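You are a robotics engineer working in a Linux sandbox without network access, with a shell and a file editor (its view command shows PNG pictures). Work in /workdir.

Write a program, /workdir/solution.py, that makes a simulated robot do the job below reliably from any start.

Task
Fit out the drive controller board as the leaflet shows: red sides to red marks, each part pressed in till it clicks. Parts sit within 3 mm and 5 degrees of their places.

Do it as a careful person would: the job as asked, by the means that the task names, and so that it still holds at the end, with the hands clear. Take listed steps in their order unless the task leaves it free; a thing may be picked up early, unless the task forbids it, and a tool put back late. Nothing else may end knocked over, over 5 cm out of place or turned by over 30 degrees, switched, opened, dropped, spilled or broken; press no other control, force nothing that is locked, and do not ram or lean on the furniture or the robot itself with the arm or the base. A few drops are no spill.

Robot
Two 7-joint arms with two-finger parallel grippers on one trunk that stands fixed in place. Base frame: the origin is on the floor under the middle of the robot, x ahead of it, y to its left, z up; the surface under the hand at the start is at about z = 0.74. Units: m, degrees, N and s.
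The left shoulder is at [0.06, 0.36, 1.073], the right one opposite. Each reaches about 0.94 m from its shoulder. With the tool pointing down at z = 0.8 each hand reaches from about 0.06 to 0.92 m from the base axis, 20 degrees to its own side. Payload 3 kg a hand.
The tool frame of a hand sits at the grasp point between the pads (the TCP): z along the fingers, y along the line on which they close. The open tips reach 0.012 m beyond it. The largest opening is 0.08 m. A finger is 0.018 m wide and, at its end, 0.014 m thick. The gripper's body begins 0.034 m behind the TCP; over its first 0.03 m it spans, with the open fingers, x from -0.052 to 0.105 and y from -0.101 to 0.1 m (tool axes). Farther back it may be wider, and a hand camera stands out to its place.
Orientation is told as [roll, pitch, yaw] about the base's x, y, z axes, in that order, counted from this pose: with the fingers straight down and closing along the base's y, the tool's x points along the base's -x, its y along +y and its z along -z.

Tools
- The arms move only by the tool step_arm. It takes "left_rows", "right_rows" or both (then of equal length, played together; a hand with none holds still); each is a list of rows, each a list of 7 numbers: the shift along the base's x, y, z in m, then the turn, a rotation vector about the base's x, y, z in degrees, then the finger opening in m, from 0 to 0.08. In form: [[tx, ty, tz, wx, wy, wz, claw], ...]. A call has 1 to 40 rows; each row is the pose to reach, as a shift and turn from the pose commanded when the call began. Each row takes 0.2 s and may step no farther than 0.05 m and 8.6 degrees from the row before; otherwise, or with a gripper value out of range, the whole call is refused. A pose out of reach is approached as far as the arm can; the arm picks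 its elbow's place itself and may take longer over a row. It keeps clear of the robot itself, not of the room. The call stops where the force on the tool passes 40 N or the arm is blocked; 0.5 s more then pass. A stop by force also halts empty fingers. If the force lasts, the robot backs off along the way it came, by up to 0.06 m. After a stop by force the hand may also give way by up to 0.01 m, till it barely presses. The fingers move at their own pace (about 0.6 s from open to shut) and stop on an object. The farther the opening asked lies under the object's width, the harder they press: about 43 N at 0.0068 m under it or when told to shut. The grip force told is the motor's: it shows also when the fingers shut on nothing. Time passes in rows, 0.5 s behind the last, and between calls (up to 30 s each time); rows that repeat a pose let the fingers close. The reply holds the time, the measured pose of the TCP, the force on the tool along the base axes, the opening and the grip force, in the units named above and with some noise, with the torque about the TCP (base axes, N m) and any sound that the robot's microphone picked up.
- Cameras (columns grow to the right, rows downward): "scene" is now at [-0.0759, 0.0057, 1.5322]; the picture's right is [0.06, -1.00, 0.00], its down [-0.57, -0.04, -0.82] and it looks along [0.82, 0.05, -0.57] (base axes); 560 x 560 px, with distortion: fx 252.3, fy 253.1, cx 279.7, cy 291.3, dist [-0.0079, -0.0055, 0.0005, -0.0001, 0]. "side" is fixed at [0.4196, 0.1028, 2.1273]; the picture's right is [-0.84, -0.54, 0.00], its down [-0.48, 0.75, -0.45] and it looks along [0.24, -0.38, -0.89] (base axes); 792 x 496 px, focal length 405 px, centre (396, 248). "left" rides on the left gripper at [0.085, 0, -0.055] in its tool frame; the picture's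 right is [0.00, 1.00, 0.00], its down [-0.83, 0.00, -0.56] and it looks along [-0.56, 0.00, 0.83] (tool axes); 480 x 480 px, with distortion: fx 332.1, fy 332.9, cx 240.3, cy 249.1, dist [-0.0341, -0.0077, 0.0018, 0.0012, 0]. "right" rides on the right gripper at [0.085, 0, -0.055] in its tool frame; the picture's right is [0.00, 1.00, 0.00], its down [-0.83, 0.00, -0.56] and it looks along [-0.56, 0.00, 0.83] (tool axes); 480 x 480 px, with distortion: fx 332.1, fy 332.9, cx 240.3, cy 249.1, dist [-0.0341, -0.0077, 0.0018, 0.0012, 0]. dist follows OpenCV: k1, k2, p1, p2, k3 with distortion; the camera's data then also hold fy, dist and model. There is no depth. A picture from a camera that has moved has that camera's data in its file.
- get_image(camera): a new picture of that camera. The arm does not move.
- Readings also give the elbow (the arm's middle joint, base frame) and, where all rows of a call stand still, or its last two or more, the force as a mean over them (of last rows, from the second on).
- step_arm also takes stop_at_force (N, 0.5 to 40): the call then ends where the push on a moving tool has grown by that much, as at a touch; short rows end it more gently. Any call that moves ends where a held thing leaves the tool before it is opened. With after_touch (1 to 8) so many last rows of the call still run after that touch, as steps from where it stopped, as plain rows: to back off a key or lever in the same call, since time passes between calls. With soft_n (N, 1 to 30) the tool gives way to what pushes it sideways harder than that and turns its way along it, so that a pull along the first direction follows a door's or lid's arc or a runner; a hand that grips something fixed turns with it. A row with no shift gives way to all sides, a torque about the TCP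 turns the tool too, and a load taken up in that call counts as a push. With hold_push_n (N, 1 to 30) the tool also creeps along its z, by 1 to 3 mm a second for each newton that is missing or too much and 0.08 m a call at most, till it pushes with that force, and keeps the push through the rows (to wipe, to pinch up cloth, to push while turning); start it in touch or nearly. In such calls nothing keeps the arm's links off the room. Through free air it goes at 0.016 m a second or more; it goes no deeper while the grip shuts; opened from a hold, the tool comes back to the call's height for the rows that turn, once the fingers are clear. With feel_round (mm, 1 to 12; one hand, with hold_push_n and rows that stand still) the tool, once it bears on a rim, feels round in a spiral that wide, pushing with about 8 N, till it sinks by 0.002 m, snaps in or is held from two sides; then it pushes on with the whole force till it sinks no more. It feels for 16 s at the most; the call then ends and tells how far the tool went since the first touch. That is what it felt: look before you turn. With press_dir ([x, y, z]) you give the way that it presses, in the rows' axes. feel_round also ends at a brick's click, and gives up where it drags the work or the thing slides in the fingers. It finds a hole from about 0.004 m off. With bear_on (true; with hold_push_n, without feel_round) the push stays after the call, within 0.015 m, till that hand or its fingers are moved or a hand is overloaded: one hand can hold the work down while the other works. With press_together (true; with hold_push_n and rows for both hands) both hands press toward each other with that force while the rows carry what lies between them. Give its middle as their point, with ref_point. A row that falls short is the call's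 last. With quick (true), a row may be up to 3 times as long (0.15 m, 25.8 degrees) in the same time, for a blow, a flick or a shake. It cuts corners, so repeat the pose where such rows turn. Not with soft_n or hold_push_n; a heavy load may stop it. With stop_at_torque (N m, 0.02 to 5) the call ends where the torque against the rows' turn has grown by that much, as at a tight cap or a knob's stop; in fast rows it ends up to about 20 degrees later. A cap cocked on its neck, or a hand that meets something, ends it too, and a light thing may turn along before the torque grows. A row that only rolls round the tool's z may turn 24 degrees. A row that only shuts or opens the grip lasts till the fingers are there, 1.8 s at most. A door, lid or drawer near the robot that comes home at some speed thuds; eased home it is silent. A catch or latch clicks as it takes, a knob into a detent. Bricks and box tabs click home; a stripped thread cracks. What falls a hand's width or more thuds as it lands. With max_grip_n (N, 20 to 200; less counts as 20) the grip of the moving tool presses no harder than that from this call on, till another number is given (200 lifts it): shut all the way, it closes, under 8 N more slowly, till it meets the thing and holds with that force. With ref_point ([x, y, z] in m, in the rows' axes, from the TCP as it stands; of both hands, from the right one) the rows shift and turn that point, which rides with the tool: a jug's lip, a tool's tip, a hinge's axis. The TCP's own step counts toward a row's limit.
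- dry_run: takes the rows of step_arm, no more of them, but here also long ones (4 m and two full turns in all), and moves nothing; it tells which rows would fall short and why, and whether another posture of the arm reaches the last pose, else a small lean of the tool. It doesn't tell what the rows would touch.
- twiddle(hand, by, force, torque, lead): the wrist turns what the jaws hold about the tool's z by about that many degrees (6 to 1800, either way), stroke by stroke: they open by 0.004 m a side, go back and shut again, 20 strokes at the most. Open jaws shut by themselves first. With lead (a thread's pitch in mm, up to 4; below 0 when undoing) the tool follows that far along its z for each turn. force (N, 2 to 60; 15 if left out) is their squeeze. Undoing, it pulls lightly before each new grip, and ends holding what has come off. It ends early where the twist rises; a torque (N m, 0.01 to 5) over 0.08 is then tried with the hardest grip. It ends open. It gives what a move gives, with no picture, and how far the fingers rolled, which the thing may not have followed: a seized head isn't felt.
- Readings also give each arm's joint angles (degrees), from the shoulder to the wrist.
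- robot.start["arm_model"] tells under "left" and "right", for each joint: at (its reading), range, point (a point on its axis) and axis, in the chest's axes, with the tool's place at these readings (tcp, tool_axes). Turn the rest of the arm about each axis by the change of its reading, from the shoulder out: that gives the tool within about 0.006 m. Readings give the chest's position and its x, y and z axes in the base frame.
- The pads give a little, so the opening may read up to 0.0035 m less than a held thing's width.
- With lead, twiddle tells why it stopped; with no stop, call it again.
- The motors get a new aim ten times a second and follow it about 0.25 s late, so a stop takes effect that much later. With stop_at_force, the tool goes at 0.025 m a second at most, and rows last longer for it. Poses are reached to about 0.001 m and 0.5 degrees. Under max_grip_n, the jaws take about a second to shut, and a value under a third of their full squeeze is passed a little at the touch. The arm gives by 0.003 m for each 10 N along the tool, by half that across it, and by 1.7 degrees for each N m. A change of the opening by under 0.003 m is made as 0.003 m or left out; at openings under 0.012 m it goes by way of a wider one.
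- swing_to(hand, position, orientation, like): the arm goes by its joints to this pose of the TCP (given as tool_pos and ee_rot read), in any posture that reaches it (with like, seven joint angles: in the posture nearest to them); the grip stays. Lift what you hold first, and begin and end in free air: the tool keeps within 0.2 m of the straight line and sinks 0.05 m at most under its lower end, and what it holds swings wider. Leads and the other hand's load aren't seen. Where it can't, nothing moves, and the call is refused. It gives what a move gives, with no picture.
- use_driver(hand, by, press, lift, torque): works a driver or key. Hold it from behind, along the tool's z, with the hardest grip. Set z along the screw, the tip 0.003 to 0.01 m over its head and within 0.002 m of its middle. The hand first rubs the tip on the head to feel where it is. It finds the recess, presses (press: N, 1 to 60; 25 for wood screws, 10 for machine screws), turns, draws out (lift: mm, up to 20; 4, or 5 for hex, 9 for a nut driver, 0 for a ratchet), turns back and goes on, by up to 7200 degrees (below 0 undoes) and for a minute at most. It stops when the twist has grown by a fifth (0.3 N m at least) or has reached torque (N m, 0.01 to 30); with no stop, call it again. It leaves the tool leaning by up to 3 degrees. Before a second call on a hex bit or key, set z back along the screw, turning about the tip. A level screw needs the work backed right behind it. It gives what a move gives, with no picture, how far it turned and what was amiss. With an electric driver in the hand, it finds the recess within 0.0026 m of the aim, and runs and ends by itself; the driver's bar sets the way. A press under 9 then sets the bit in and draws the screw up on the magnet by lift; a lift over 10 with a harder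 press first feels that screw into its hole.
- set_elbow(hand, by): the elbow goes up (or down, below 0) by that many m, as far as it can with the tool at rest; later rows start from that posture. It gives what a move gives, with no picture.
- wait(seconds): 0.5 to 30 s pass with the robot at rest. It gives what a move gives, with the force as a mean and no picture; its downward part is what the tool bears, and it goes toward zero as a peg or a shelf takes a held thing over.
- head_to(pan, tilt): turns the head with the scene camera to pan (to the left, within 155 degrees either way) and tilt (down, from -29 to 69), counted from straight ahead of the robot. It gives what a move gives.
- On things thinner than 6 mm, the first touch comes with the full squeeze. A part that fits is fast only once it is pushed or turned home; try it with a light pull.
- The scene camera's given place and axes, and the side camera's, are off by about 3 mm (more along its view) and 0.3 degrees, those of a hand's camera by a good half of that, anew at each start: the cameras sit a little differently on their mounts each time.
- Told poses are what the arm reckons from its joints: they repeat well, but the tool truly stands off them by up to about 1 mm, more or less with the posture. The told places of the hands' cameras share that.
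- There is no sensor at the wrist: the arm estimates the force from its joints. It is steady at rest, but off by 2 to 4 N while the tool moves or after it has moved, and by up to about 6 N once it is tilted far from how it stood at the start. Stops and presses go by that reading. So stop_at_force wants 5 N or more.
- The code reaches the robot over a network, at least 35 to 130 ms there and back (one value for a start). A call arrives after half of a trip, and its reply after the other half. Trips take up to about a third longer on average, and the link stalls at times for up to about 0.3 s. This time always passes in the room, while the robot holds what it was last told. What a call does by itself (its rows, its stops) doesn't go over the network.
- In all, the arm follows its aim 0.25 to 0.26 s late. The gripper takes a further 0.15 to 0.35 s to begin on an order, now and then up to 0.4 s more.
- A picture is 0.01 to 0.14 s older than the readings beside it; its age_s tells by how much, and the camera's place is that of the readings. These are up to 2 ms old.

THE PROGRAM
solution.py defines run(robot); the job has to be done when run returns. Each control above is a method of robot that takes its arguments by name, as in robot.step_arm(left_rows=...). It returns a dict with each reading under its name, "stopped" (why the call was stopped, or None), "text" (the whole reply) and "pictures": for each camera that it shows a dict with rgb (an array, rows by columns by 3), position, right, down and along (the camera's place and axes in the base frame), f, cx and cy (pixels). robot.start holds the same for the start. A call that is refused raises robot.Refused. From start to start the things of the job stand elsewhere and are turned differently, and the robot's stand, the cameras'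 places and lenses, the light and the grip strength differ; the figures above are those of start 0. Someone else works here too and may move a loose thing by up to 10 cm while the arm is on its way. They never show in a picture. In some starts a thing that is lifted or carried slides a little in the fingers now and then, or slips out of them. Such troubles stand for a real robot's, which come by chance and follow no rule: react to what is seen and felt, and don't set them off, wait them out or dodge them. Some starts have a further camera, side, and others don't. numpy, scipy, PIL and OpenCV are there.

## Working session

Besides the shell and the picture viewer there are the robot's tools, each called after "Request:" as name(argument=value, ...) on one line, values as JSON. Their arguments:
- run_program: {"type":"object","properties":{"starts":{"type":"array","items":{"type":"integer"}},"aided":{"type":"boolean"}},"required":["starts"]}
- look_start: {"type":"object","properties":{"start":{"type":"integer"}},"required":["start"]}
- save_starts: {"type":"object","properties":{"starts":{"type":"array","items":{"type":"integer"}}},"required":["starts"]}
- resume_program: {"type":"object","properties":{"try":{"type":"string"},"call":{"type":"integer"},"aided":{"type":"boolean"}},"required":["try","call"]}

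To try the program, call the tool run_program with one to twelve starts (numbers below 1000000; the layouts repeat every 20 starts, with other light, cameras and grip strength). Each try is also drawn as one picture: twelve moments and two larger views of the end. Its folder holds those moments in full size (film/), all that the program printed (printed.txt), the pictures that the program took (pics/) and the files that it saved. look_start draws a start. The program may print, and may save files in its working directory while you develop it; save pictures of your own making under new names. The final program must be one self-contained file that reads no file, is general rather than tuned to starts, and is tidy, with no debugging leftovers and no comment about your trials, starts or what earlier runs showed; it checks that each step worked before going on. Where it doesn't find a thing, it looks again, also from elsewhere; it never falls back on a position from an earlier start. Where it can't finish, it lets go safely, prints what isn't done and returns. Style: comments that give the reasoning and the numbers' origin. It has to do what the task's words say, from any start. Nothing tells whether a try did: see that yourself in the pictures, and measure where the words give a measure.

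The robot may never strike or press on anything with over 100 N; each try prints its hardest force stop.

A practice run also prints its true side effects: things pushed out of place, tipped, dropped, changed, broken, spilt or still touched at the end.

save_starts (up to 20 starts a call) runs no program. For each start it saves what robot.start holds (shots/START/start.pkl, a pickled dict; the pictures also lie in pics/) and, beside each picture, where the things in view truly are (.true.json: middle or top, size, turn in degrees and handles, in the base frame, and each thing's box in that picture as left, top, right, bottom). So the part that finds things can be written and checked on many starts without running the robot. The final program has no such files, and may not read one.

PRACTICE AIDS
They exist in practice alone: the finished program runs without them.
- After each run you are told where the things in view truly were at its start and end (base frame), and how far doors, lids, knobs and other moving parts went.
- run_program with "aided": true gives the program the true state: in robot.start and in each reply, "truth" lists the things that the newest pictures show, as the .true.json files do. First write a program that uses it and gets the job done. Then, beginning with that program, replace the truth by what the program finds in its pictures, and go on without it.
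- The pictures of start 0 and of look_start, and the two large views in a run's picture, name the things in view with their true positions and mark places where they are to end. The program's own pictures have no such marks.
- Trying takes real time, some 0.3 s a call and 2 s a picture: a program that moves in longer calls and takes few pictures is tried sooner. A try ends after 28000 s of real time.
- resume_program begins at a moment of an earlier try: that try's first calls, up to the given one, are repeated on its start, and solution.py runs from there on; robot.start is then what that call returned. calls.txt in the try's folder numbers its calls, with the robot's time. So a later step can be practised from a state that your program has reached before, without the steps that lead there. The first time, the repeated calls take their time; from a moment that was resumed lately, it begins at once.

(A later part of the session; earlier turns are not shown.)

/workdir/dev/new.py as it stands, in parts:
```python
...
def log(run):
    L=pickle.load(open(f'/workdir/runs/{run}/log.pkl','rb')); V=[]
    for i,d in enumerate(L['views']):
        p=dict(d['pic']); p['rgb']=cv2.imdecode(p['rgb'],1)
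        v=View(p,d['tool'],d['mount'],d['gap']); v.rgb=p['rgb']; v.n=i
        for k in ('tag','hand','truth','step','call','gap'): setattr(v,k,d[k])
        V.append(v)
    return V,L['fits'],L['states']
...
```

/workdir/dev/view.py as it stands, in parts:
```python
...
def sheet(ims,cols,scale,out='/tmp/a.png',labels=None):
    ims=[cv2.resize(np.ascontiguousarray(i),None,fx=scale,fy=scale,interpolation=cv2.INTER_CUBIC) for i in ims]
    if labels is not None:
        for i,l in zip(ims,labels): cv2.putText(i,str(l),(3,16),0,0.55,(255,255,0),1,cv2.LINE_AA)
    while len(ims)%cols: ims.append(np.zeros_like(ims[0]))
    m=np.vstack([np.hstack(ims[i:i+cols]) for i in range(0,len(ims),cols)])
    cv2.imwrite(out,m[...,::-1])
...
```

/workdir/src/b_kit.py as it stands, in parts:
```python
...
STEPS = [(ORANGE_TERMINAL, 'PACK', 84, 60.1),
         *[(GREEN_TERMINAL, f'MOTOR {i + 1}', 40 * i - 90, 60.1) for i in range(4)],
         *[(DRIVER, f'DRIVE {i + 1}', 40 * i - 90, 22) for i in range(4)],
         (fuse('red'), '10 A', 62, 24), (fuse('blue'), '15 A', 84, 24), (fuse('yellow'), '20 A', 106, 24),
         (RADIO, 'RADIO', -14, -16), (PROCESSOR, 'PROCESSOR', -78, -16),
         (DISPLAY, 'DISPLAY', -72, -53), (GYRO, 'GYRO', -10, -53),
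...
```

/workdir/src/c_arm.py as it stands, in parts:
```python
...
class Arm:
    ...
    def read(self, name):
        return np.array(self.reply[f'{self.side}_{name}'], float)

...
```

```bash
cd /workdir && cat src/d_job.py src/z_dev.py dev/new.py
```

```text
# ------------------------------------------------------------------ the job

BENCH = 745.     # the task gives the bench's height as about 0.74 m
BARE_SPOT = (92, -52, 0)  # where the board has nothing but print


class Setback(Exception):
    """Something went otherwise than planned; the step starts again with a look."""


def seat_pose(board, step, above=0.):
    """Pose of a step's part with its foot so far over the socket's mouth."""
    kind, _, x, y = step
    return board @ shifted(x, y, kind.rim + above)


def grip_pose(kind, lean=0.):
    """The tool's pose in the part's frame. The hand may lean back toward its camera, for more reach."""
    lowest = 9 * np.sin(np.radians(lean))  # a leaning fingertip dips by half its width
    pads = TIP - 5                          # the middle of the pads' hold, beyond the TCP
    return shifted(kind.grip_x, 0, kind.tips + 5 + lowest) @ frame((lean, 0, 0)) @ hand_pose((0, 0, pads), 90)


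class Fitter:
    def __init__(self, robot):
        self.arms = [Arm(robot, side) for side in ('right', 'left')]
        self.active = None
        self.board = None
        self.done = []
        self.spots = []  # (view, point, likeness by kind) of things seen beside the board
        self.stations = [(side * 215, ahead, 0) for ahead in (50, -60) for side in (1, -1)]

    # ---- moving about

    def level(self, height):
        return (BENCH + 20 if self.board is None else self.board[2, 3]) + height

    def clearance(self):
        """Height over the board that just clears all that stands on it or on the mat."""
        tops = [kind.rim - kind.depth + kind.shape.bounds[1, 2] for kind, *_ in self.done]
        return max([KNOB.rim, *tops]) + 6

    def use(self, arm):
        """Only one hand works over the mat at a time; the other waits at its own side."""
        if arm is not self.active:
            for other in self.arms:
                if other is not arm:
                    self.park(other)
            self.active = arm

    def park(self, arm):
        self.travel(arm, hand_pose((500, 360 * arm.outward, self.level(200))))

    def travel(self, arm, goal, hanging=TIP, **options):
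        """Rises clear of everything, goes across and comes down; hanging is what is under the TCP."""
        z = max(self.level(self.clearance() + hanging), min(arm.aim[2, 3], goal[2, 3]))
        way = [at_height(pose, z) for pose in (arm.aim, goal) if pose[2, 3] < z - 1]
        return arm.move(*way, goal, **options)

    def look_at(self, arm, point, height, yaw=0.):
        """A picture with this point near its middle, taken with the TCP so far over the board."""
        self.use(arm)
        back = .75 * (height + 55) - 85
        goal = frame((0, 0, yaw), (*point[:2], self.level(height))) @ hand_pose((-back, 0, 0))
        out = goal[:2, 3] - arm.shoulder
        goal[:2, 3] = arm.shoulder + out * min(1, REACH / norm(out))
        self.travel(arm, goal, opening=80)
        return arm.look()

    # ---- the board and the cameras

    def fitted(self):
        return [(step[0].shape, seat_pose(self.board, step, -step[0].depth)) for step in self.done]

    def find_board(self, arm=None):
        for x, y, height in ((680, -40, 230), (680, -240, 230), (680, 200, 230), (480, 0, 260)):
            looker = arm or self.arms[y > 0]
            view = self.look_at(looker, (x, y), height)
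            z = self.level(0)
            score, pose = match(view, BOARD, [frame((0, 0, yaw), (x, y, z)) for yaw in range(0, 360, 8)], 190, 3.5)
            score, pose = match(view, BOARD, [pose @ frame((0, 0, yaw)) for yaw in range(-6, 7, 2)], 12, 2)
            others = [(step[0].shape, seat_pose(pose, step, -step[0].depth)) for step in self.done]
            pose, support = fit(BOARD, [view], pose, (1, 1, 5, 10, 10, 10), reach=6, others=others)
            if support > .6:
                self.board = pose
                return
        raise Setback('the board is not to be seen')

    def feel_board(self, arm):
        """Touches the bare board with shut fingers and returns the point touched."""
        spot = apply(self.board, BARE_SPOT)
        self.travel(arm, hand_pose(spot + (0, 0, TIP + 12)), opening=0)
        arm.move(hand_pose(spot + (0, 0, TIP - 10)), step=4, stop_at_force=6)
        if not arm.reply['stopped']:
            raise Setback('the board was not felt')
        arm.push(arm.aim, 2)
        touched = apply(arm.tool, (0, 0, TIP))
        arm.move(raised(arm.tool, 30))
        return touched

    def calibrate(self, arm):
        """Finds where the camera really sits on the hand, as its told place is some mm off.

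        The board has to come out the same from all sides, and at the height where it is felt.
        """
        views, poses = [], []
        for yaw in (0, -80, 80):
            view = self.look_at(arm, self.board[:3, 3], 115, yaw)
            pose = match(view, BOARD, [self.board], 14, 1.5)[1]
            pose, support = fit(BOARD, [view], pose, (1, 1, 5, 10, 10, 10), reach=8)
            if support < .6 or norm(pose[:2, 3] - self.board[:2, 3]) > 14:
                raise Setback('the board has moved')
            views.append(view)
            poses.append(pose)
        touched = self.feel_board(arm)
        marks = np.array([(x, y, 0.) for x in (-60, 60) for y in (-50, 50)])

        def misfit(x):
            change, board = frame(x[:3], x[3:6]), poses[0] @ frame(x[6:9], x[9:])
            seen = [apply(view.camera @ change @ inv(view.camera) @ pose, marks) for view, pose in zip(views, poses)]
            return np.r_[(np.array(seen) - apply(board, marks)).ravel() / .4,
                         apply(inv(board), touched)[2] / .1, x[:6] / (.3, .3, .3, 3, 3, 4)]

        solution = least_squares(misfit, np.zeros(12))
        if np.abs(solution.fun).max() > 3:
            raise Setback('the pictures of the board disagree')
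        arm.mount = arm.mount @ frame(solution.x[:3], solution.x[3:6])
        self.board = poses[0] @ frame(solution.x[6:9], solution.x[9:])

    # ---- finding the parts

    def survey(self, point):
        """Takes a picture about this point and notes where something small stands out off the board."""
        view = self.look_at(self.arms[int(point[1] > 0)], point, 130)
        points = plane_grid(view.eye[:2] - (20, 220), view.eye[:2] + (340, 220), self.level(MAT + 12), 1.5)
        seen = cv2.GaussianBlur(view.sample(view.project(points)), (0, 0), 1)
        around = cv2.medianBlur(np.clip(seen / 1.5 + 128, 0, 255).astype(np.uint8), 37)
        strange = cv2.GaussianBlur(norm(seen - (around - 128.) * 1.5, axis=2), (0, 0), 3)
        strange[~view.shows(points) | self.over_board(points)] = 0
        self.spots = [entry for entry in self.spots if not view.shows(entry[1][None])[0]]
        for _ in range(30):
            if strange.max() > 12:
                spot = points[np.unravel_index(strange.argmax(), strange.shape)]
                strange[norm(points - spot, axis=2) < 22] = 0
                self.spots.append((view, spot, {}))

    def over_board(self, points):
        return (np.abs(apply(inv(self.board), points))[..., :2] < (125, 83)).all(-1)

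    def recognise(self, kind, view, spot):
        """How much what stands at this spot looks like such a part: (correlation, pose)."""
        place = (*spot[:2], self.level(MAT + kind.raised))
        poses = [frame((0, 0, yaw), place) for yaw in np.arange(0, kind.period, 20)]
        score, pose = match(view, kind.shape, poses, 22, 1.4, pad=kind.pad)
        if score > .55:
            poses = [pose @ frame((0, 0, yaw)) for yaw in (-10, -5, 0, 5, 10)]
            score, pose = match(view, kind.shape, poses, 4, 1, pad=kind.pad)
        return 0 if self.over_board(pose[:3, 3]) else score, pose

    def sightings(self, kind):
        """Yields places where such a part was seen, looking about further as they run out."""
        for _ in range(len(self.stations) + 1):
            while True:
                for view, spot, likeness in self.spots:
                    if kind not in likeness:
                        likeness[kind] = self.recognise(kind, view, spot)
                score, pose = max((entry[2][kind] for entry in self.spots), key=lambda e: e[0], default=(0, None))
                if score < .75:
                    break
                self.spots = [entry for entry in self.spots if norm((entry[2][kind][1] - pose)[:2, 3]) > 6]
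                yield pose
            self.stations.append(self.stations.pop(0))
            self.survey(apply(self.board, self.stations[-1]))

    # ---- picking up

    def plan_grip(self, step, pose):
        """The arm, and the grip with the least lean, that reach both the part and its socket."""
        kind = step[0]
        for lean in range(0, 21, 4):
            for arm in sorted(self.arms, key=lambda arm: norm(arm.shoulder - pose[:2, 3])):
                grip = grip_pose(kind, lean)
                if arm.reaches(pose @ grip) and arm.reaches(seat_pose(self.board, step) @ grip):
                    return arm, grip
        raise Setback('it is out of reach')

    def pick(self, step):
        """Picks up a part for this step; returns the arm and the part's pose in its tool frame."""
        kind = step[0]
        for pose in self.sightings(kind):
            off = yaw_of(pose) - yaw_of(self.board)
            pose = pose @ frame((0, 0, wrap(off, kind.period) - off))
            arm, grip = self.plan_grip(step, pose)
            self.use(arm)
            self.travel(arm, raised(pose @ grip, 55), opening=max(kind.width + 24, 50))
            above = arm.look()
            turns = (0,) if kind.period < 10 else range(-8, 9, 4)
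            score, pose = match(above, kind.shape, [pose @ frame((0, 0, yaw)) for yaw in turns], 14, .7, pad=kind.pad)
            pads = [(kind.pad, pose)] if kind.pad else []
            sigma = (2 if kind.pad else .2, .2, 5 if kind.period > 10 else .01, 3, 3, .4)
            prior = pose
            pose, support = fit(kind.shape, [above], prior, sigma, others=pads)
            if score > .65 and support > .45:
                break
        else:
            raise Setback('it is not to be seen')
        goal = frame((0, 0, yaw_of(pose)), pose[:3, 3]) @ grip
        arm.move(raised(goal, 26), opening=kind.width + 8, rest=2)
        if not arm.move(goal, step=5, stop_at_force=10):
            raise Setback('the fingers met something')
        beside = arm.look()
        pose, support = fit(kind.shape, [above, beside], prior, sigma, start=pose, reach=3, others=pads)
        arm.grip(0)
        if not kind.width - 3 < arm.gap < kind.width + 2.5:
            arm.grip(kind.width + 8)
            raise Setback('the grip missed')
        # The pads square the part and draw it to their middle; only its lean and place along them remain.
        tool = inv(pose) @ arm.tool
        square = frame((turn_of(tool @ inv(grip_pose(kind)))[0], 0, 0), (kind.grip_x, *tool[1:3, 3]))
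        arm.move(raised(arm.aim, 14), step=7, rest=0)
        return arm, inv(square @ hand_pose((0, 0, 0), 90))

    # ---- setting in

    def check_hold(self, arm, kind):
        if arm.gap < kind.width - 3:
            raise Setback('it slipped out')

    def measure(self, arm, step, held):
        """Measures the board and the held part in one picture; returns the part's pose in the tool frame."""
        kind = step[0]
        view = arm.look()
        others = [*self.fitted(), (kind.shape, view.tool @ held)]
        start = match(view, BOARD, [self.board], 6, 1.2)[1]
        board, support = fit(BOARD, [view], self.board, (.15, .15, 1, 3, 3, .6), start, 5, others)
        if support < .5:
            raise Setback('the board has moved')
        self.board = board
        held, support = fit(kind.shape, [view], held, (1, .5, .5, .5, .5, .25), others=[(BOARD, board)],
                            ground='board', in_hand=True)
        return held

    def insert(self, arm, step, held):
        """Starts the part in its socket and pushes as far as the grip allows; tells whether it clicked."""
        kind = step[0]
        hanging = -(seat_pose(self.board, step) - seat_pose(self.board, step) @ inv(held))[2, 3]
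        self.travel(arm, seat_pose(self.board, step, self.clearance() - kind.rim) @ inv(held), hanging, rest=0)
        self.check_hold(arm, kind)
        for nudge in ((0, 0), (0, 0), (0, .7), (0, -.7), (.7, 0), (-.7, 0)):
            arm.move(seat_pose(self.board, step, 5) @ inv(held), step=5, stop_at_force=8)
            self.check_hold(arm, kind)
            held = self.measure(arm, step, held)
            arm.land(seat_pose(self.board, step, 1.5) @ shifted(*nudge) @ inv(held), held[:3, 3], .25)
            self.check_hold(arm, kind)
            line, idle = arm.aim, arm.load

            def depth():
                return -(inv(seat_pose(self.board, step)) @ arm.tool @ held)[2, 3]

            clicked = arm.push(line, 7.5)
            while not clicked and arm.load - idle < (12 if depth() < kind.lead / 2 else 30) \
                    and depth() < min(kind.room - .8, kind.depth + 1.5) and not arm.reply['stopped']:
                clicked = arm.push(line, 4)
            entered = clicked or depth() > kind.lead + 1
            arm.relax()
            if entered:
                break
        else:
            raise Setback('it does not go in')
        arm.grip(kind.width + 3.5)
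        arm.move(raised(arm.aim, kind.shape.bounds[1, 2] - kind.tips + 8), step=8, rest=0)
        return clicked, grip_lean(held)

    def press(self, arm, step, lean):
        """Presses a started part home with the shut fingertips; tells whether it clicked."""
        kind = step[0]
        x, top = kind.press_at
        home = seat_pose(self.board, step, -kind.depth) @ shifted(x, 0, top) @ frame((lean, 0, 0)) @ hand_pose((0, 0, TIP), 90)
        arm.move(raised(home, kind.depth + 8), step=8)
        arm.grip(0)
        arm.land(raised(home, kind.depth + 1), (0, 0, TIP), .6)
        line, idle, clicked = arm.aim, arm.load, False
        while not clicked and arm.load - idle < 34 and not arm.reply['stopped'] and arm.tool[2, 3] > home[2, 3] - 3:
            clicked = arm.push(line, 4)
        arm.move(raised(home, 20), step=8, rest=0)
        return clicked

    def inspect(self, arm, step):
        """How the part stands against its seat: its pose in the frame of that seat, or None."""
        kind = step[0]
        view = self.look_at(arm, seat_pose(self.board, step)[:3, 3], 70)
        seat = seat_pose(self.board, step, -kind.depth)
        self.board = fit(BOARD, [view], self.board, (.15, .15, 1, 3, 3, .6), reach=5,
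                         others=[*self.fitted(), (kind.shape, seat)])[0]
        seat = seat_pose(self.board, step, -kind.depth)
        pose, support = fit(kind.shape, [view], seat, (1, 2, 2, 1, 1, .1), reach=5, others=[(BOARD, self.board)], ground='board')
        return inv(seat) @ pose if support > .4 else None

    def do(self, step):
        arm, held = self.pick(step)
        clicked, lean = self.insert(arm, step, held)
        if not clicked:
            clicked = self.press(arm, step, lean)
        self.inspect(arm, step)
        if not clicked:
            print('NO CLICK')
        self.done.append(step)


def grip_lean(held):
    return turn_of(inv(held) @ inv(hand_pose((0, 0, 0), 90)))[0]


def run(robot):
    fitter = Fitter(robot)
    fitter.find_board()
    for arm in fitter.arms[::-1]:
        fitter.calibrate(arm)
    for step in STEPS:
        for attempt in range(2):
            try:
                fitter.do(step)
                break
            except Setback as setback:
                print(step[1], 'SETBACK', setback)
                arm = fitter.active
                arm.look()
                where = arm.tool[:3, 3]
                arm.move(raised(arm.aim, 40))
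                if arm.gap > 2 and arm.opening == 0:
                    fitter.travel(arm, hand_pose((620, 250 * arm.outward, fitter.level(12))))
                    arm.grip(80)
                for yaw in (0, -70, 70):
                    fitter.look_at(arm, where, 95, yaw)
                if 'slipped' in str(setback):
                    break
    for arm in fitter.arms:
        fitter.park(arm)


# ================= DEV TAIL =================
import pickle as _pk, time as _time, sys as _sys, traceback as _tb
np.set_printoptions(suppress=True,linewidth=250,precision=2)
_V=[]; _F=[]; _out=open('trace.txt','w'); _ctx={'step':'','calls':0}
def _t(*a): print(*a,file=_out); _out.flush()
def _vec(T): return np.r_[turn_of(T),T[:3,3]]
_NAMES={id(s[0].shape):s[0].name for s in STEPS}; _NAMES[id(BOARD)]='BOARD'
def _caller(n=2):
    f=_sys._getframe(n); o=[]
    while f and len(o)<2:
        if not f.f_code.co_name.startswith(('_','<')): o.append(f.f_code.co_name)
        f=f.f_back
    return '<'.join(o)
class _R:
    def __init__(s,r): s._r=r; s.start=r.start; s.Refused=r.Refused
    def __getattr__(s,n):
        f=getattr(s._r,n)
        def g(**k):
            _ctx['calls']+=1; r=f(**k); _ctx['last']=r; return r
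        return g
_look=Arm.look
def _look2(s):
    v=_look(s); r=_ctx['last']; p=r['pictures'][s.side]; v.n=len(_V)
    _V.append(dict(pic={k:(cv2.imencode('.png',x)[1] if k=='rgb' else x) for k,x in p.items()},tool=v.tool,mount=s.mount,gap=s.gap,hand=s.side,step=_ctx['step'],tag=_caller(),truth=r.get('truth'),call=_ctx['calls']))
    _t('  #%d look %d'%(_ctx['calls'],v.n),_caller()); return v
Arm.look=_look2
_move=Arm.move
def _move2(s,*g,**k):
    ok=_move(s,*g,**k); r=s.reply
    ex=[x for x in r['text'].split('\n') if not x.startswith(('time_s','left_','right_','left joints','right joints','chest','head ','stops so far'))]
    _t('  #%d t%.0f %s %s pos'%(_ctx['calls'],r['time_s'],s.side[0],_caller()),s.tool[:3,3],'d',s.tool[:3,3]-g[-1][:3,3],r[s.side+'_ee_rot'],'F',r[s.side+'_contact_force'],'gap %.1f'%s.gap,'' if ok else 'NOT THERE',ex or '')

    return ok
Arm.move=_move2
_fit=fit
def fit(shape,views,prior,sigma,*a,**k):
    pose,su=_fit(shape,views,prior,sigma,*a,**k); n=_NAMES.get(id(shape),'?')
    _F.append(dict(name=n,views=[v.n for v in views],prior=prior,pose=pose,support=su,in_hand=k.get('in_hand',False),tag=_caller(),step=_ctx['step']))
    _t('  FIT',n,_caller(),[v.n for v in views],'d',_vec(inv(prior)@pose),'sup %.2f'%su,'at',pose[:3,3]); return pose,su
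_match=match
def match(view,shape,*a,**k):
    r=_match(view,shape,*a,**k)
    if 'recognise' not in _caller(): _t('  MATCH',_NAMES.get(id(shape),'?'),_caller(),'%.2f'%r[0],_vec(r[1]))
    return r
_survey=Fitter.survey
def _survey2(s,*a,**k):
    t=_time.time(); _survey(s,*a,**k); _t('  SURVEY %.0fs'%(_time.time()-t),len(s.spots))
Fitter.survey=_survey2
_sight=Fitter.sightings
def _sight2(s,kind):
    for p in _sight(s,kind):
        _t('  SIGHT',kind.name,_vec(p)); yield p
Fitter.sightings=_sight2
_do=Fitter.do
_STATES={}
def _do2(s,step):
    _ctx['step']=step[1]; _t('=====',step[1],'#%d'%_ctx['calls'])
    _STATES[_ctx['calls']]=dict(board=s.board,done=[STEPS.index(x) for x in s.done],mounts=[a.mount for a in s.arms],aims=[a.aim for a in s.arms])
    return _do(s,step)
Fitter.do=_do2
_run=run
def run(robot):
    t=_time.time()
    try: _run(_R(robot))
    except Exception: _tb.print_exc(file=_sys.stdout)
    _pk.dump(dict(views=_V,fits=_F,states=_STATES),open('log.pkl','wb')); print('real %.0f s'%(_time.time()-t))
# loader for logs of runs >= 007
import sys,pickle,time; sys.path.insert(0,'/workdir/dev')
import numpy as np
np.set_printoptions(suppress=True,linewidth=200,precision=2)
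exec(''.join(open('/workdir/src/'+f).read() for f in sorted(__import__('os').listdir('/workdir/src')) if f[0]!='z' and f.endswith('.py')))
from view import sheet
def log(run):
    L=pickle.load(open(f'/workdir/runs/{run}/log.pkl','rb')); V=[]
    for i,d in enumerate(L['views']):
        p=dict(d['pic']); p['rgb']=cv2.imdecode(p['rgb'],1)
        v=View(p,d['tool'],d['mount'],d['gap']); v.rgb=p['rgb']; v.n=i
        for k in ('tag','hand','truth','step','call','gap'): setattr(v,k,d[k])
        V.append(v)
    return V,L['fits'],L['states']
def vec(T): return np.r_[turn_of(T),T[:3,3]]
def crop(view,point,n=66,scale=3,marks=()):
    c=view.project(np.array(point,float)); M=np.array([[scale,0,(n-c[0])*scale],[0,scale,(n-c[1])*scale]])
    im=cv2.warpAffine(view.rgb,M,(2*n*scale,2*n*scale),flags=cv2.INTER_CUBIC)
    for px,col in marks:
        for q in px@M[:,:2].T+M[:,2]: cv2.circle(im,(int(round(q[0])),int(round(q[1]))),0,col,-1)
    return im[::-1,::-1].copy()
def over(view,shape,pose,others=(),ground='mat',scale=3,n=66):
    P=visible_edges(view,shape,pose,others,ground)[0]
    return crop(view,apply(pose,shape.middle),n,scale,[(view.project(apply(pose,P)),(255,255,0))])
KINDS={k.name:k for k,*_ in STEPS}
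```

```bash
cd /workdir && ls runs/010_start10 | head -30; grep -n "=====" runs/010_start10/trace.txt; sed -n '/===== DISPLAY/,+60p' runs/010_start10/trace.txt | cut -c1-260
```

```text
calls.txt
film
film.png
log.pkl
pics
printed.txt
solution.py
trace.txt
41:===== PACK #25
65:===== MOTOR 1 #43
101:===== MOTOR 2 #68
134:===== MOTOR 3 #91
170:===== MOTOR 4 #117
203:===== DRIVE 1 #140
234:===== DRIVE 2 #161
263:===== DRIVE 3 #180
294:===== DRIVE 4 #201
327:===== 10 A #224
362:===== 15 A #249
393:===== 20 A #270
422:===== RADIO #289
453:===== PROCESSOR #310
497:===== DISPLAY #339
538:===== DISPLAY #370
567:===== GYRO #393
594:===== GYRO #413
629:===== RELAY 1 #439
656:===== RELAY 1 #459
683:===== RELAY 2 #479
712:===== RELAY 2 #502
741:===== SPEED #525
768:===== SPEED #545
===== DISPLAY #339
  SIGHT display [ -0.    -0.   -90.   643.87 151.98 751.57]
  #340 t542 l travel<pick pos [644.3 151.8 823.1] d [ 0.43 -0.18  0.53] [0.0, -0.2, 0.0] F [0.2, -1.5, 1.1] gap 64.0  
  #341 look 70 pick<do
  MATCH display pick<do 0.90 [ -0.    -0.   -90.   643.87 151.28 751.57]
  FIT display pick<do [70] d [ 0.   -0.    0.33 -0.48  0.18 -0.05] sup 0.91 at [644.05 151.76 751.52]
  #342 t543 l pick<do pos [644.7 151.1 794.2] d [ 0.65 -0.66  0.68] [0.0, -0.2, 0.4] F [-0.4, -1.2, 1.4] gap 48.0  
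  #343 t545 l pick<do pos [644.7 151.2 768.2] d [ 0.65 -0.56  0.68] [0.0, -0.1, 0.4] F [-0.6, -0.1, 1.7] gap 48.0  
  #344 look 71 pick<do
  FIT display pick<do [70, 71] d [-0.01 -0.    0.4  -0.45  0.24 -0.15] sup 0.88 at [644.11 151.73 751.42]
  #345 t547 l grip<pick pos [644.6 151.2 768.2] d [ 0.55 -0.56  0.68] [0.0, -0.1, 0.4] F [-0.4, -0.1, 1.6] gap 38.6  
  #346 t548 l pick<do pos [644.5 151.1 782.4] d [ 0.45 -0.66  0.88] [0.0, -0.2, 0.4] F [0.2, -0.7, 0.9] gap 38.6  
  #347 t549 l travel<insert pos [642.7   3.1 813.3] d [ 0.47 -0.33  0.84] [0.2, -0.2, 0.4] F [1.1, 0.3, 1.4] gap 38.6  
  #348 t550 l insert<do pos [643.3   3.7 799.2] d [1.05 0.28 0.74] [0.0, -0.2, 0.4] F [-0.2, 0.4, 1.3] gap 38.6  
  #349 look 72 measure<insert
  MATCH BOARD measure<insert 0.34 [  0.01  -0.07 -89.7  696.36 -68.33 768.57]
  FIT BOARD measure<insert [72] d [ 0.02 -0.02  0.02 -0.19  0.42  0.01] sup 0.84 at [695.58 -68.14 768.58]
  FIT display measure<insert [72] d [ 0.14 -0.21  0.18  0.05  0.02  0.02] sup 0.88 at [ 0.49 -0.05 16.76]
  #350 t553 l land<insert pos [643.3   3.7 795.4] d [0.64 0.11 0.5 ] [0.0, -0.1, 0.4] F [0.3, -0.7, 1.3] gap 38.6  
  #351 t554 l land<insert pos [643.4   3.6 795. ] d [1.2  0.09 0.46] [0.0, -0.1, -0.1] F [-0.4, 0.8, 1.3] gap 38.6  
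  #352 t556 l land<insert pos [642.5   3.5 795.2] d [ 0.61 -0.    0.7 ] [0.0, -0.1, -0.1] F [0.1, -0.3, 1.1] gap 38.6  
  #353 t558 l push<insert pos [642.5   3.1 792.6] d [ 0.61 -0.4   5.6 ] [0.0, -0.2, -0.1] F [-4.3, 2.2, 10.7] gap 38.6  
  #354 t559 l push<insert pos [642.4   3.1 792.5] d [ 1.9  -1.25  9.5 ] [-0.2, -0.5, 0.0] F [-4.2, 2.1, 17.3] gap 38.6  
  #355 t561 l push<insert pos [642.4   3.1 792.5] d [ 2.47 -1.6  13.5 ] [-0.2, -0.7, 0.0] F [-4.2, 1.8, 23.5] gap 38.6  
  #356 t562 l push<insert pos [642.4   3.2 792.4] d [ 3.05 -1.86 17.4 ] [-0.3, -0.8, 0.0] F [-4.9, 3.6, 30.6] gap 38.6  
  #357 t564 l push<insert pos [642.5   3.2 792.1] d [ 3.71 -2.2  21.1 ] [-0.4, -0.9, 0.0] F [-7.6, 5.4, 36.5] gap 38.6  
  #358 t566 l relax<insert pos [642.3   3.4 790.3] d [-0.2  0.2 -1.8] [-0.5, -0.8, 0.1] F [-0.3, 0.9, -3.9] gap 38.6  
  #359 t567 l insert<do pos [643.2   2.9 797.8] d [ 0.55 -0.69 -0.6 ] [-0.1, -0.2, 0.2] F [1.9, -2.8, -4.4] gap 38.6  
  #360 look 73 measure<insert
  MATCH BOARD measure<insert 0.22 [  0.01  -0.1  -89.68 701.58 -69.34 768.58]
  FIT BOARD measure<insert [73] d [-0.02  0.01  0.27  0.49  6.13  0.21] sup 0.27 at [701.72 -68.6  768.79]
  #361 look 74 run<run
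  #362 t569 l run<run pos [643.6   2.5 842.5] d [ 0.95 -1.09  4.1 ] [-0.1, -0.3, 0.1] F [0.2, -0.5, 0.9] gap 38.6 NOT THERE 
  #363 t571 l travel<run pos [619.6 251.5 777.3] d [-0.4   1.5  -3.28] [0.3, 0.2, 0.0] F [0.2, 0.4, 1.4] gap 38.6 NOT THERE 
  #364 t573 l grip<run pos [619.6 251.  777.2] d [ 0.  -0.5 -0.1] [0.3, 0.2, 0.1] F [0.0, 0.3, 1.7] gap 79.9  
  #365 t575 l travel<look_at pos [616.    2.3 863.8] d [ 0.3  -0.6   0.22] [0.0, 0.1, 0.1] F [-0.5, 0.1, 1.2] gap 79.9  
  #366 look 75 look_at<run
  #367 t578 l travel<look_at pos [634.   28.1 863.4] d [ 0.21 -0.64 -0.18] [0.1, 0.0, -69.8] F [-0.3, -0.6, 1.1] gap 79.9  
  #368 look 76 look_at<run
  #369 t583 l travel<look_at pos [633.9 -24.  863.2] d [ 0.11 -1.06 -0.38] [-0.2, -0.1, 70.3] F [0.5, -0.4, 1.4] gap 79.9  
  #370 look 77 look_at<run
===== DISPLAY #370
  #371 t586 l travel<park pos [499.9 360.1 968.9] d [-0.1   0.1   0.32] [-0.4, -0.2, 0.1] F [-0.4, -1.4, 1.0] gap 79.9  
  #372 t588 r travel<look_at pos [ 692.9 -282.3  898.4] d [-0.12  0.56 -0.18] [0.0, 0.0, 0.1] F [-0.7, 0.6, -1.7] gap 79.9  
  #373 look 78 look_at<survey
  SURVEY 4s 61
  #374 t595 r travel<park pos [ 500.6 -360.1  968.5] d [ 0.6  -0.1  -0.08] [0.0, -0.1, 0.1] F [-0.8, -0.8, -0.5] gap 79.9  
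  #375 t598 l travel<look_at pos [690.  146.3 898.3] d [-0.65 -0.83 -0.28] [-0.3, 0.0, 0.2] F [0.9, -0.8, 0.6] gap 79.9  
  #376 look 79 look_at<survey
  SURVEY 6s 74
  #377 t605 l travel<park pos [499.8 359.4 968.2] d [-0.2  -0.6  -0.38] [-0.3, -0.2, 0.2] F [-0.4, -0.4, 1.3] gap 79.9  
  #378 t606 r travel<look_at pos [ 582.9 -282.6  898.5] d [-0.12  0.87 -0.08] [0.0, 0.0, 0.1] F [-0.7, -0.6, -0.7] gap 79.9  
  #379 look 80 look_at<survey
  SURVEY 6s 69
  #380 t613 r travel<park pos [ 500.  -359.8  968.4] d [ 0.    0.2  -0.18] [0.0, -0.1, 0.1] F [-1.1, 0.5, -0.8] gap 79.9  
  #381 t615 l travel<look_at pos [580.8 146.1 898.1] d [ 0.15 -0.43 -0.48] [-0.3, -0.1, 0.2] F [-0.3, -1.1, 0.6] gap 79.9  
  #382 look 81 look_at<survey
  SURVEY 6s 65
  #383 t622 l travel<park pos [499.7 359.7 968.7] d [-0.3  -0.3   0.12] [-0.3, -0.1, 0.1] F [-0.1, -0.1, 0.3] gap 79.9  
  #384 t624 r travel<look_at pos [ 693.  -282.4  898.3] d [-0.02  0.46 -0.28] [0.0, 0.1, 0.1] F [-1.2, -0.8, 0.1] gap 79.9  
  #385 look 82 look_at<survey
```

```bash
cd /workdir && cat dev/exp_drop.py dev/which.py dev/pushes.py dev/view.py; ls start0/pics; cat start0/pics/000_scene.true.json 2>/dev/null | head -c 1500
```

```text
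_STARTS={0: [0.498, 0.177, 1.002, 0.538, -0.232, 1.01], 1: [0.627, 0.215, 1.042, 0.527, -0.292, 1.064], 2: [0.672, 0.16, 1.085, 0.557, -0.262, 1.052], 3: [0.535, 0.17, 0.997, 0.62, -0.284, 1.074], 4: [0.615, 0.158, 1.017, 0.477, -0.289, 1.059], 5: [0.526, 0.211, 1.073, 0.458, -0.264, 1.098], 6: [0.477, 0.199, 1.007, 0.614, -0.246, 1.074], 7: [0.561, 0.177, 1.043, 0.57, -0.277, 1.03], 8: [0.602, 0.168, 1.008, 0.54, -0.345, 1.069], 9: [0.603, 0.164, 1.042, 0.539, -0.296, 1.063], 10: [0.62, 0.228, 1.061, 0.611, -0.293, 1.065], 11: [0.513, 0.142, 1.101, 0.443, -0.271, 1.095], 12: [0.569, 0.243, 1.041, 0.343, -0.67, 1.002], 13: [0.496, 0.144, 1.086, 0.61, -0.274, 1.0], 14: [0.631, 0.273, 1.078, 0.46, -0.241, 1.078], 15: [0.515, 0.154, 1.079, 0.553, -0.351, 1.069], 16: [0.658, 0.216, 1.023, 0.503, -0.259, 1.01], 17: [0.62, 0.161, 1.018, 0.572, -0.27, 1.037], 18: [0.637, 0.234, 1.083, 0.562, -0.372, 1.064], 19: [0.529, 0.219, 1.075, 0.549, -0.234, 1.01]}
def _which(robot):
    p=np.r_[robot.start['left_tool_pos'],robot.start['right_tool_pos']]
    return min(_STARTS,key=lambda i:norm(p-_STARTS[i]))
_normal=_run
def _insert_feel(self,arm,step,held):
    kind=step[0]
    hanging = -(seat_pose(self.board, step) - seat_pose(self.board, step) @ inv(held))[2, 3]
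    self.travel(arm, seat_pose(self.board, step, self.clearance() - kind.rim) @ inv(held), hanging, rest=0)
    self.check_hold(arm, kind)
    arm.move(seat_pose(self.board, step, 4) @ inv(held), step=5, stop_at_force=8)
    self.check_hold(arm, kind)
    held = self.measure(arm, step, held)
    a=_rng.uniform(0,6.28); off=_rng.choice([0,.6,1.,1.])*np.array([np.cos(a),np.sin(a)])
    arm.land(seat_pose(self.board, step, 1) @ shifted(*off)@ inv(held), held[:3, 3], 9)
    self.check_hold(arm, kind)
    rel=lambda: _vec(inv(seat_pose(self.board, step)) @ arm.tool @ held)
    before=rel(); t=arm.reply['time_s']
    arm.move(arm.aim,rest=1,pressing=True,hold_push_n=14 if kind.room<10 else 28,feel_round=2,press_dir=[0,0,-1])
    clicked='snap' in arm.reply['text']
    _t('  !FEEL',before[3:],'->',rel(),'%.0fs'%(arm.reply['time_s']-t),clicked,arm.reply['stopped'],arm.read('contact_force'))
    self.check_hold(arm, kind)
    arm.relax()
    if rel()[5]>-2.2: 
        return _insert0(self,arm,step,held)
    arm.grip(kind.width + 3.5)
    arm.move(raised(arm.aim, kind.shape.bounds[1, 2] - kind.tips + 8), step=8, rest=0)
    return clicked, grip_lean(held)
_insert0=Fitter.insert
def _run(robot):
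    global _rng
    n=_which(robot); _rng=np.random.default_rng(n); print('start',n)
    if n in (11,14): Fitter.insert=_insert_feel
    K={5:0,9:0,12:5,13:5,15:9,17:12}
    if n not in K: return _normal(robot)
    f=Fitter(robot); f.find_board()
    for arm in f.arms[::-1]: f.calibrate(arm)
    for i,step in enumerate(STEPS):
        try:
            if i<K[n]: f.do(step); continue
            _ctx['step']=step[1]; _t('=====',step[1],'#%d'%_ctx['calls'])
            _STATES[_ctx['calls']]=dict(board=f.board,done=[STEPS.index(x) for x in f.done],mounts=[a.mount for a in f.arms])
            arm,held=f.pick(step); kind=step[0]
            top=seat_pose(f.board,step,f.clearance()-kind.rim)@inv(held)
            a=at_height(arm.aim,top[2,3]); u=_rng.uniform(.15,1.2)
            if u<1:
                mid=top.copy(); mid[:3,3]=a[:3,3]+u*(top[:3,3]-a[:3,3]); 
                back=a[:3,3]-top[:3,3]; back*=min(1,45/norm(back)/u,) *u
                pre=shifted(*back)@mid
                arm.move(a,pre,rest=0)
                end=shifted(*-back*.5)@mid
                arm.move(pre,mid,end,opening=kind.width+10,step=30,rest=2)
            else:
                arm.move(a,top); arm.move(seat_pose(f.board,step,_rng.uniform(3,12))@shifted(*_rng.normal(0,.5,2))@inv(held),step=5,stop_at_force=8); mid=arm.aim
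                arm.grip(kind.width+5)
            _t('  !DROP u %.2f'%u,mid[:3,3])
            arm.move(raised(arm.aim,30))
            for yaw in (0,-70,70): f.look_at(arm,mid[:3,3],95,yaw)
        except Setback as e:
            print(step[1],'SETBACK',e); arm=f.active; w=arm.tool[:3,3]; arm.move(raised(arm.aim,40))
            if arm.gap>2 and arm.opening==0:
                f.travel(arm, hand_pose((620, 250 * arm.outward, f.level(12)))); arm.grip(80)
            for yaw in (0,-70,70): f.look_at(arm,w,95,yaw)
    for arm in f.arms: f.park(arm)
_STARTS={0: [0.498, 0.177, 1.002, 0.538, -0.232, 1.01], 1: [0.627, 0.215, 1.042, 0.527, -0.292, 1.064], 2: [0.672, 0.16, 1.085, 0.557, -0.262, 1.052], 3: [0.535, 0.17, 0.997, 0.62, -0.284, 1.074], 4: [0.615, 0.158, 1.017, 0.477, -0.289, 1.059], 5: [0.526, 0.211, 1.073, 0.458, -0.264, 1.098], 6: [0.477, 0.199, 1.007, 0.614, -0.246, 1.074], 7: [0.561, 0.177, 1.043, 0.57, -0.277, 1.03], 8: [0.602, 0.168, 1.008, 0.54, -0.345, 1.069], 9: [0.603, 0.164, 1.042, 0.539, -0.296, 1.063], 10: [0.62, 0.228, 1.061, 0.611, -0.293, 1.065], 11: [0.513, 0.142, 1.101, 0.443, -0.271, 1.095], 12: [0.569, 0.243, 1.041, 0.343, -0.67, 1.002], 13: [0.496, 0.144, 1.086, 0.61, -0.274, 1.0], 14: [0.631, 0.273, 1.078, 0.46, -0.241, 1.078], 15: [0.515, 0.154, 1.079, 0.553, -0.351, 1.069], 16: [0.658, 0.216, 1.023, 0.503, -0.259, 1.01], 17: [0.62, 0.161, 1.018, 0.572, -0.27, 1.037], 18: [0.637, 0.234, 1.083, 0.562, -0.372, 1.064], 19: [0.529, 0.219, 1.075, 0.549, -0.234, 1.01]}
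def _which(robot):
    p=np.r_[robot.start['left_tool_pos'],robot.start['right_tool_pos']]
    return min(_STARTS,key=lambda i:norm(p-_STARTS[i]))
import re,sys
z0=None
for l in open(f'/workdir/runs/{sys.argv[1]}/trace.txt'):
    l=l.rstrip()
    if l.startswith('====='): print('\n'+l[6:],end=' '); z0=None
    if l.startswith('  !'): print(l[2:],end=' ')
    m=re.match(r'\s+#(\d+) t\d+ \w (\S+) pos \[(.*?)\] d \[(.*?)\] \[(.*?)\] F \[(.*?)\] gap (\S+)(.*)',l)
    if m:
        p=[float(x) for x in m[3].split()]; F=[float(x) for x in m[6].split(',')]
        if m[2].startswith('land'): print('L',end=''); z0=p
        if m[2].startswith('grip<pick') or m[2].startswith('grip<take'): print('gap',m[7],end=' ')
        if m[2].startswith('push') and z0: print(' %s%.1f:%.0f%s'%('P' if 'press' in m[2] else '',z0[2]-p[2],F[2],'*(%.0f,%.0f)'%(F[0],F[1]) if 'snap' in m[8] else ''),end='')
        if m[2].startswith('relax'): print(' | ',end='')
print()
import pickle,numpy as np,cv2
def load(run): return pickle.load(open(f'/workdir/runs/{run}/log.pkl','rb'))
def sheet(ims,cols,scale,out='/tmp/a.png',labels=None):
    ims=[cv2.resize(np.ascontiguousarray(i),None,fx=scale,fy=scale,interpolation=cv2.INTER_CUBIC) for i in ims]
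    if labels is not None:
        for i,l in zip(ims,labels): cv2.putText(i,str(l),(3,16),0,0.55,(255,255,0),1,cv2.LINE_AA)
    while len(ims)%cols: ims.append(np.zeros_like(ims[0]))
    m=np.vstack([np.hstack(ims[i:i+cols]) for i in range(0,len(ims),cols)])
    cv2.imwrite(out,m[...,::-1])
def proj(p,P):
    R=np.array([p['right'],p['down'],p['along']]); U,_,Vt=np.linalg.svd(R); R=U@Vt
    q=(P-np.array(p['position']))@R.T
    x=q[...,0]/q[...,2]; y=q[...,1]/q[...,2]; k1,k2,p1,p2,k3=p.get('dist',[0]*5)
    r2=x*x+y*y; f=1+k1*r2+k2*r2*r2+k3*r2**3
    return np.stack([p['cx']+p['f']*(x*f+2*p1*x*y+p2*(r2+2*x*x)),p['cy']+p.get('fy',p['f'])*(y*f+p1*(r2+2*y*y)+2*p2*x*y)],-1)
def ortho(p,c,z,w,h,s,grid=10):
    """top view in the object's frame (x right = -Y base, y up = +X base), mm, s px/mm"""
    u,v=np.meshgrid((np.arange(int(w*s))+.5)/s-w/2,h/2-(np.arange(int(h*s))+.5)/s)
    P=np.stack([c[0]+v/1e3,c[1]-u/1e3,np.full_like(u,z)],-1)
    q=proj(p,P).astype(np.float32)
    im=cv2.remap(p['rgb'],q[...,0],q[...,1],cv2.INTER_CUBIC)
    if grid:
        o=im.copy()
        for a in np.arange(-int(w/2//grid)*grid,w/2,grid):
            X=int(round((a+w/2)*s-.5)); cv2.line(o,(X,0),(X,im.shape[0]),(255,255,0),1); cv2.putText(im,'%g'%a,(X+2,12),0,0.4,(255,255,255),1)
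        for a in np.arange(-int(h/2//grid)*grid,h/2,grid):
            Y=int(round((h/2-a)*s-.5)); cv2.line(o,(0,Y),(im.shape[1],Y),(255,255,0),1); cv2.putText(im,'%g'%a,(2,Y-2),0,0.4,(255,255,255),1)
        im=cv2.addWeighted(im,.75,o,.25,0)
    return im
000_left.json
000_left.png
000_right.json
000_right.png
000_scene.json
000_scene.png
000_side.json
000_side.png
```

```bash
cd /workdir && cat > /tmp/s.py <<'E'
exec(open('/workdir/dev/new.py').read())
V,F,S=log('010_start10')
sheet([V[i].rgb[::-1,::-1] for i in (72,73,74,75)],2,1.5,labels=[72,73,74,75])
for i in (72,73,74,75):
    for t in V[i].truth:
        if 'board' in t['name'] or 'display' in t['name']: print(i,{k:v for k,v in t.items() if k!='box'})
E
python /tmp/s.py
```

```text
72 {'name': 'drive controller board', 'centre': [0.695, -0.068, 0.769], 'size': [0.25, 0.166, 0.037], 'yaw': -90.0, 'tilt': 0, 'foot_top_z': [0.751, 0.788]}
72 {'name': 'teal display module', 'centre': [0.642, 0.004, 0.788], 'size': [0.04, 0.026, 0.013], 'yaw': -90.0, 'tilt': 0, 'foot_top_z': [0.782, 0.795]}
73 {'name': 'drive controller board', 'centre': [0.696, -0.068, 0.773], 'size': [0.25, 0.166, 0.037], 'yaw': -89.0, 'tilt': 3, 'foot_top_z': [0.751, 0.796]}
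73 {'name': 'teal display module', 'centre': [0.643, 0.003, 0.787], 'size': [0.04, 0.026, 0.013], 'yaw': -90.0, 'tilt': 1, 'foot_top_z': [0.78, 0.794]}
74 {'name': 'drive controller board', 'centre': [0.696, -0.068, 0.773], 'size': [0.25, 0.166, 0.037], 'yaw': -90.0, 'tilt': 3, 'foot_top_z': [0.751, 0.796]}
74 {'name': 'teal display module', 'centre': [0.643, 0.003, 0.787], 'size': [0.04, 0.026, 0.013], 'yaw': -90.0, 'tilt': 1, 'foot_top_z': [0.78, 0.794]}
75 {'name': 'drive controller board', 'centre': [0.682, -0.066, 0.769], 'size': [0.25, 0.166, 0.037], 'yaw': -90.0, 'tilt': 0, 'foot_top_z': [0.751, 0.788]}
```

View /tmp/a.png

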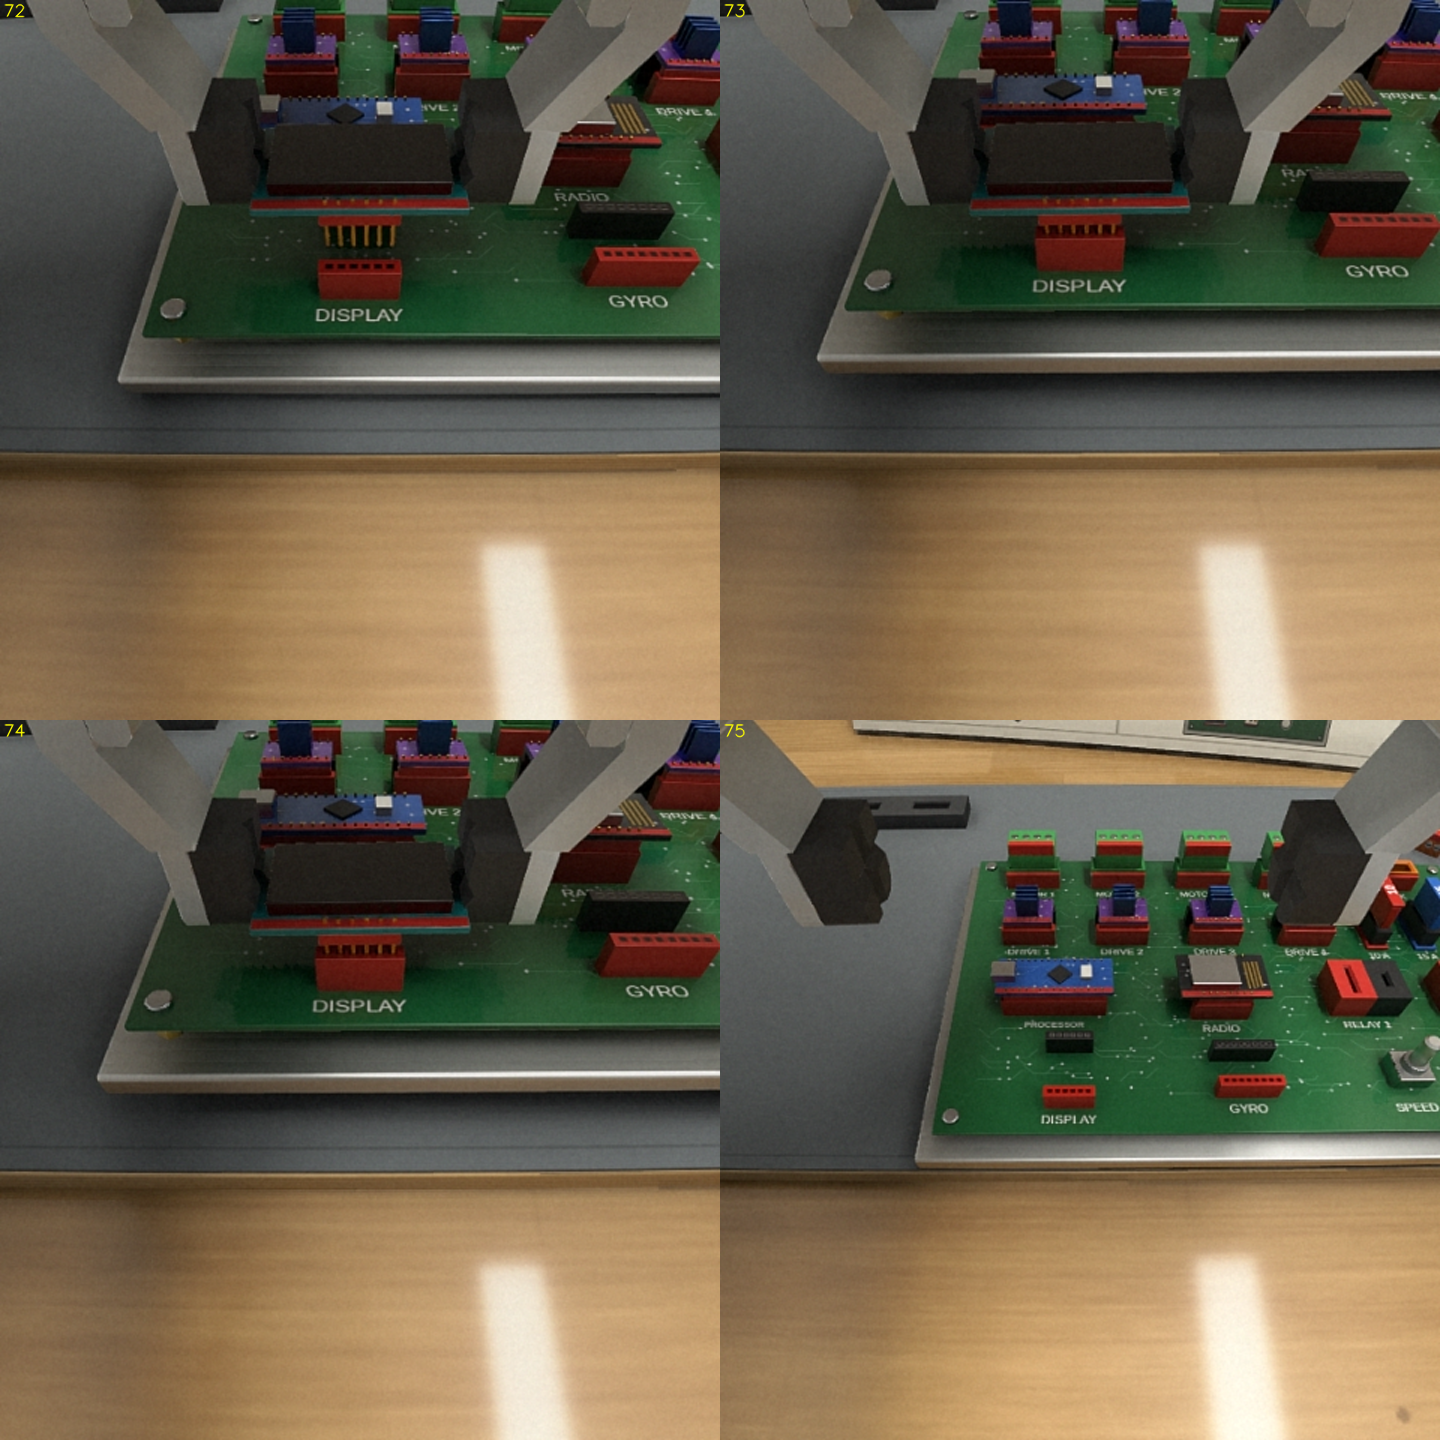

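```bash
cd /workdir && cat > /tmp/s.py <<'E'
exec(open('/workdir/dev/new.py').read())
import re
for run in ('010_start5','010_start9'):
    V,F,S=log(run)
    ims=[];lab=[]
    for step in STEPS:
        vs=[v for v in V if v.step==step[1] and v.tag.startswith('look_at') and 'survey' not in v.tag and 'inspect' not in v.tag]
        if not vs: continue
        v=vs[0]; ims.append(v.rgb[::-1,::-1][60:380,80:400]); lab.append('%s %d'%(step[1],v.n))
    sheet(ims,5,1.2,out='/tmp/%s.png'%run,labels=lab)
    print(run,[l.strip()[:50] for l in open(f'runs/{run}/trace.txt') if '!DROP' in l])
E
python /tmp/s.py; cat runs/010_start5/printed.txt runs/010_start9/printed.txt
```

```text
010_start5 ['!DROP u 1.00 [ 752.03 -140.09  817.9 ]', '!DROP u 1.00 [752.04  35.05 818.12]', '!DROP u 0.69 [774.99  54.54 817.4 ]', '!DROP u 0.45 [791.46  36.91 818.47]', '!DROP u 0.21 [808.77 164.83 818.95]', '!DROP u 0.55 [735.84  65.91 817.14]', '!DROP u 0.58 [734.54  76.15 816.86]', '!DROP u 0.20 [753.07 175.8  816.85]', '!DROP u 0.20 [752.72  99.53 817.13]', '!DROP u 1.20 [ 715.15 -116.46  807.46]', '!DROP u 1.17 [ 715.04 -138.21  809.25]', '!DROP u 0.67 [ 751.59 -204.32  816.71]', '!DROP u 0.86 [680.37 -17.84 808.97]', '!DROP u 0.21 [697.24 166.96 809.22]', '!DROP u 0.73 [640.02  56.47 809.09]', '!DROP u 0.44 [ 666.28 -152.37  810.04]', '!DROP u 1.07 [675.97 -99.21 812.49]', '!DROP u 0.39 [ 725.48 -236.69  824.07]', '!DROP u 1.09 [ 637.77 -104.85  814.73]']
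010_start9 ['!DROP u 1.06 [ 752.96 -138.05  805.05]', '!DROP u 0.90 [758.23  50.08 817.04]', '!DROP u 1.11 [750.45  -5.   810.95]', '!DROP u 0.61 [778.96  62.37 818.74]', '!DROP u 0.66 [774.81 -20.71 818.5 ]', '!DROP u 0.22 [751.05 187.17 816.81]', '!DROP u 0.16 [754.58  80.29 817.02]', '!DROP u 1.02 [712.97 -85.06 811.03]', '!DROP u 0.89 [ 727.78 -127.63  815.97]', '!DROP u 0.46 [ 773.38 -200.14  816.24]', '!DROP u 0.93 [ 723.9  -170.31  816.21]', '!DROP u 0.44 [690.07  51.06 809.7 ]', '!DROP u 0.97 [676.5   28.98 809.09]', '!DROP u 1.19 [637.73  17.04 803.73]', '!DROP u 0.89 [644.23 -65.19 809.35]', '!DROP u 0.73 [ 697.52 -135.37  824.23]', '!DROP u 1.12 [ 675.57 -145.23  812.34]', '!DROP u 0.65 [ 655.89 -172.98  809.5 ]']
start 5
real 579 s
start 9
DRIVE 2 SETBACK the fingers met something
real 552 s
```

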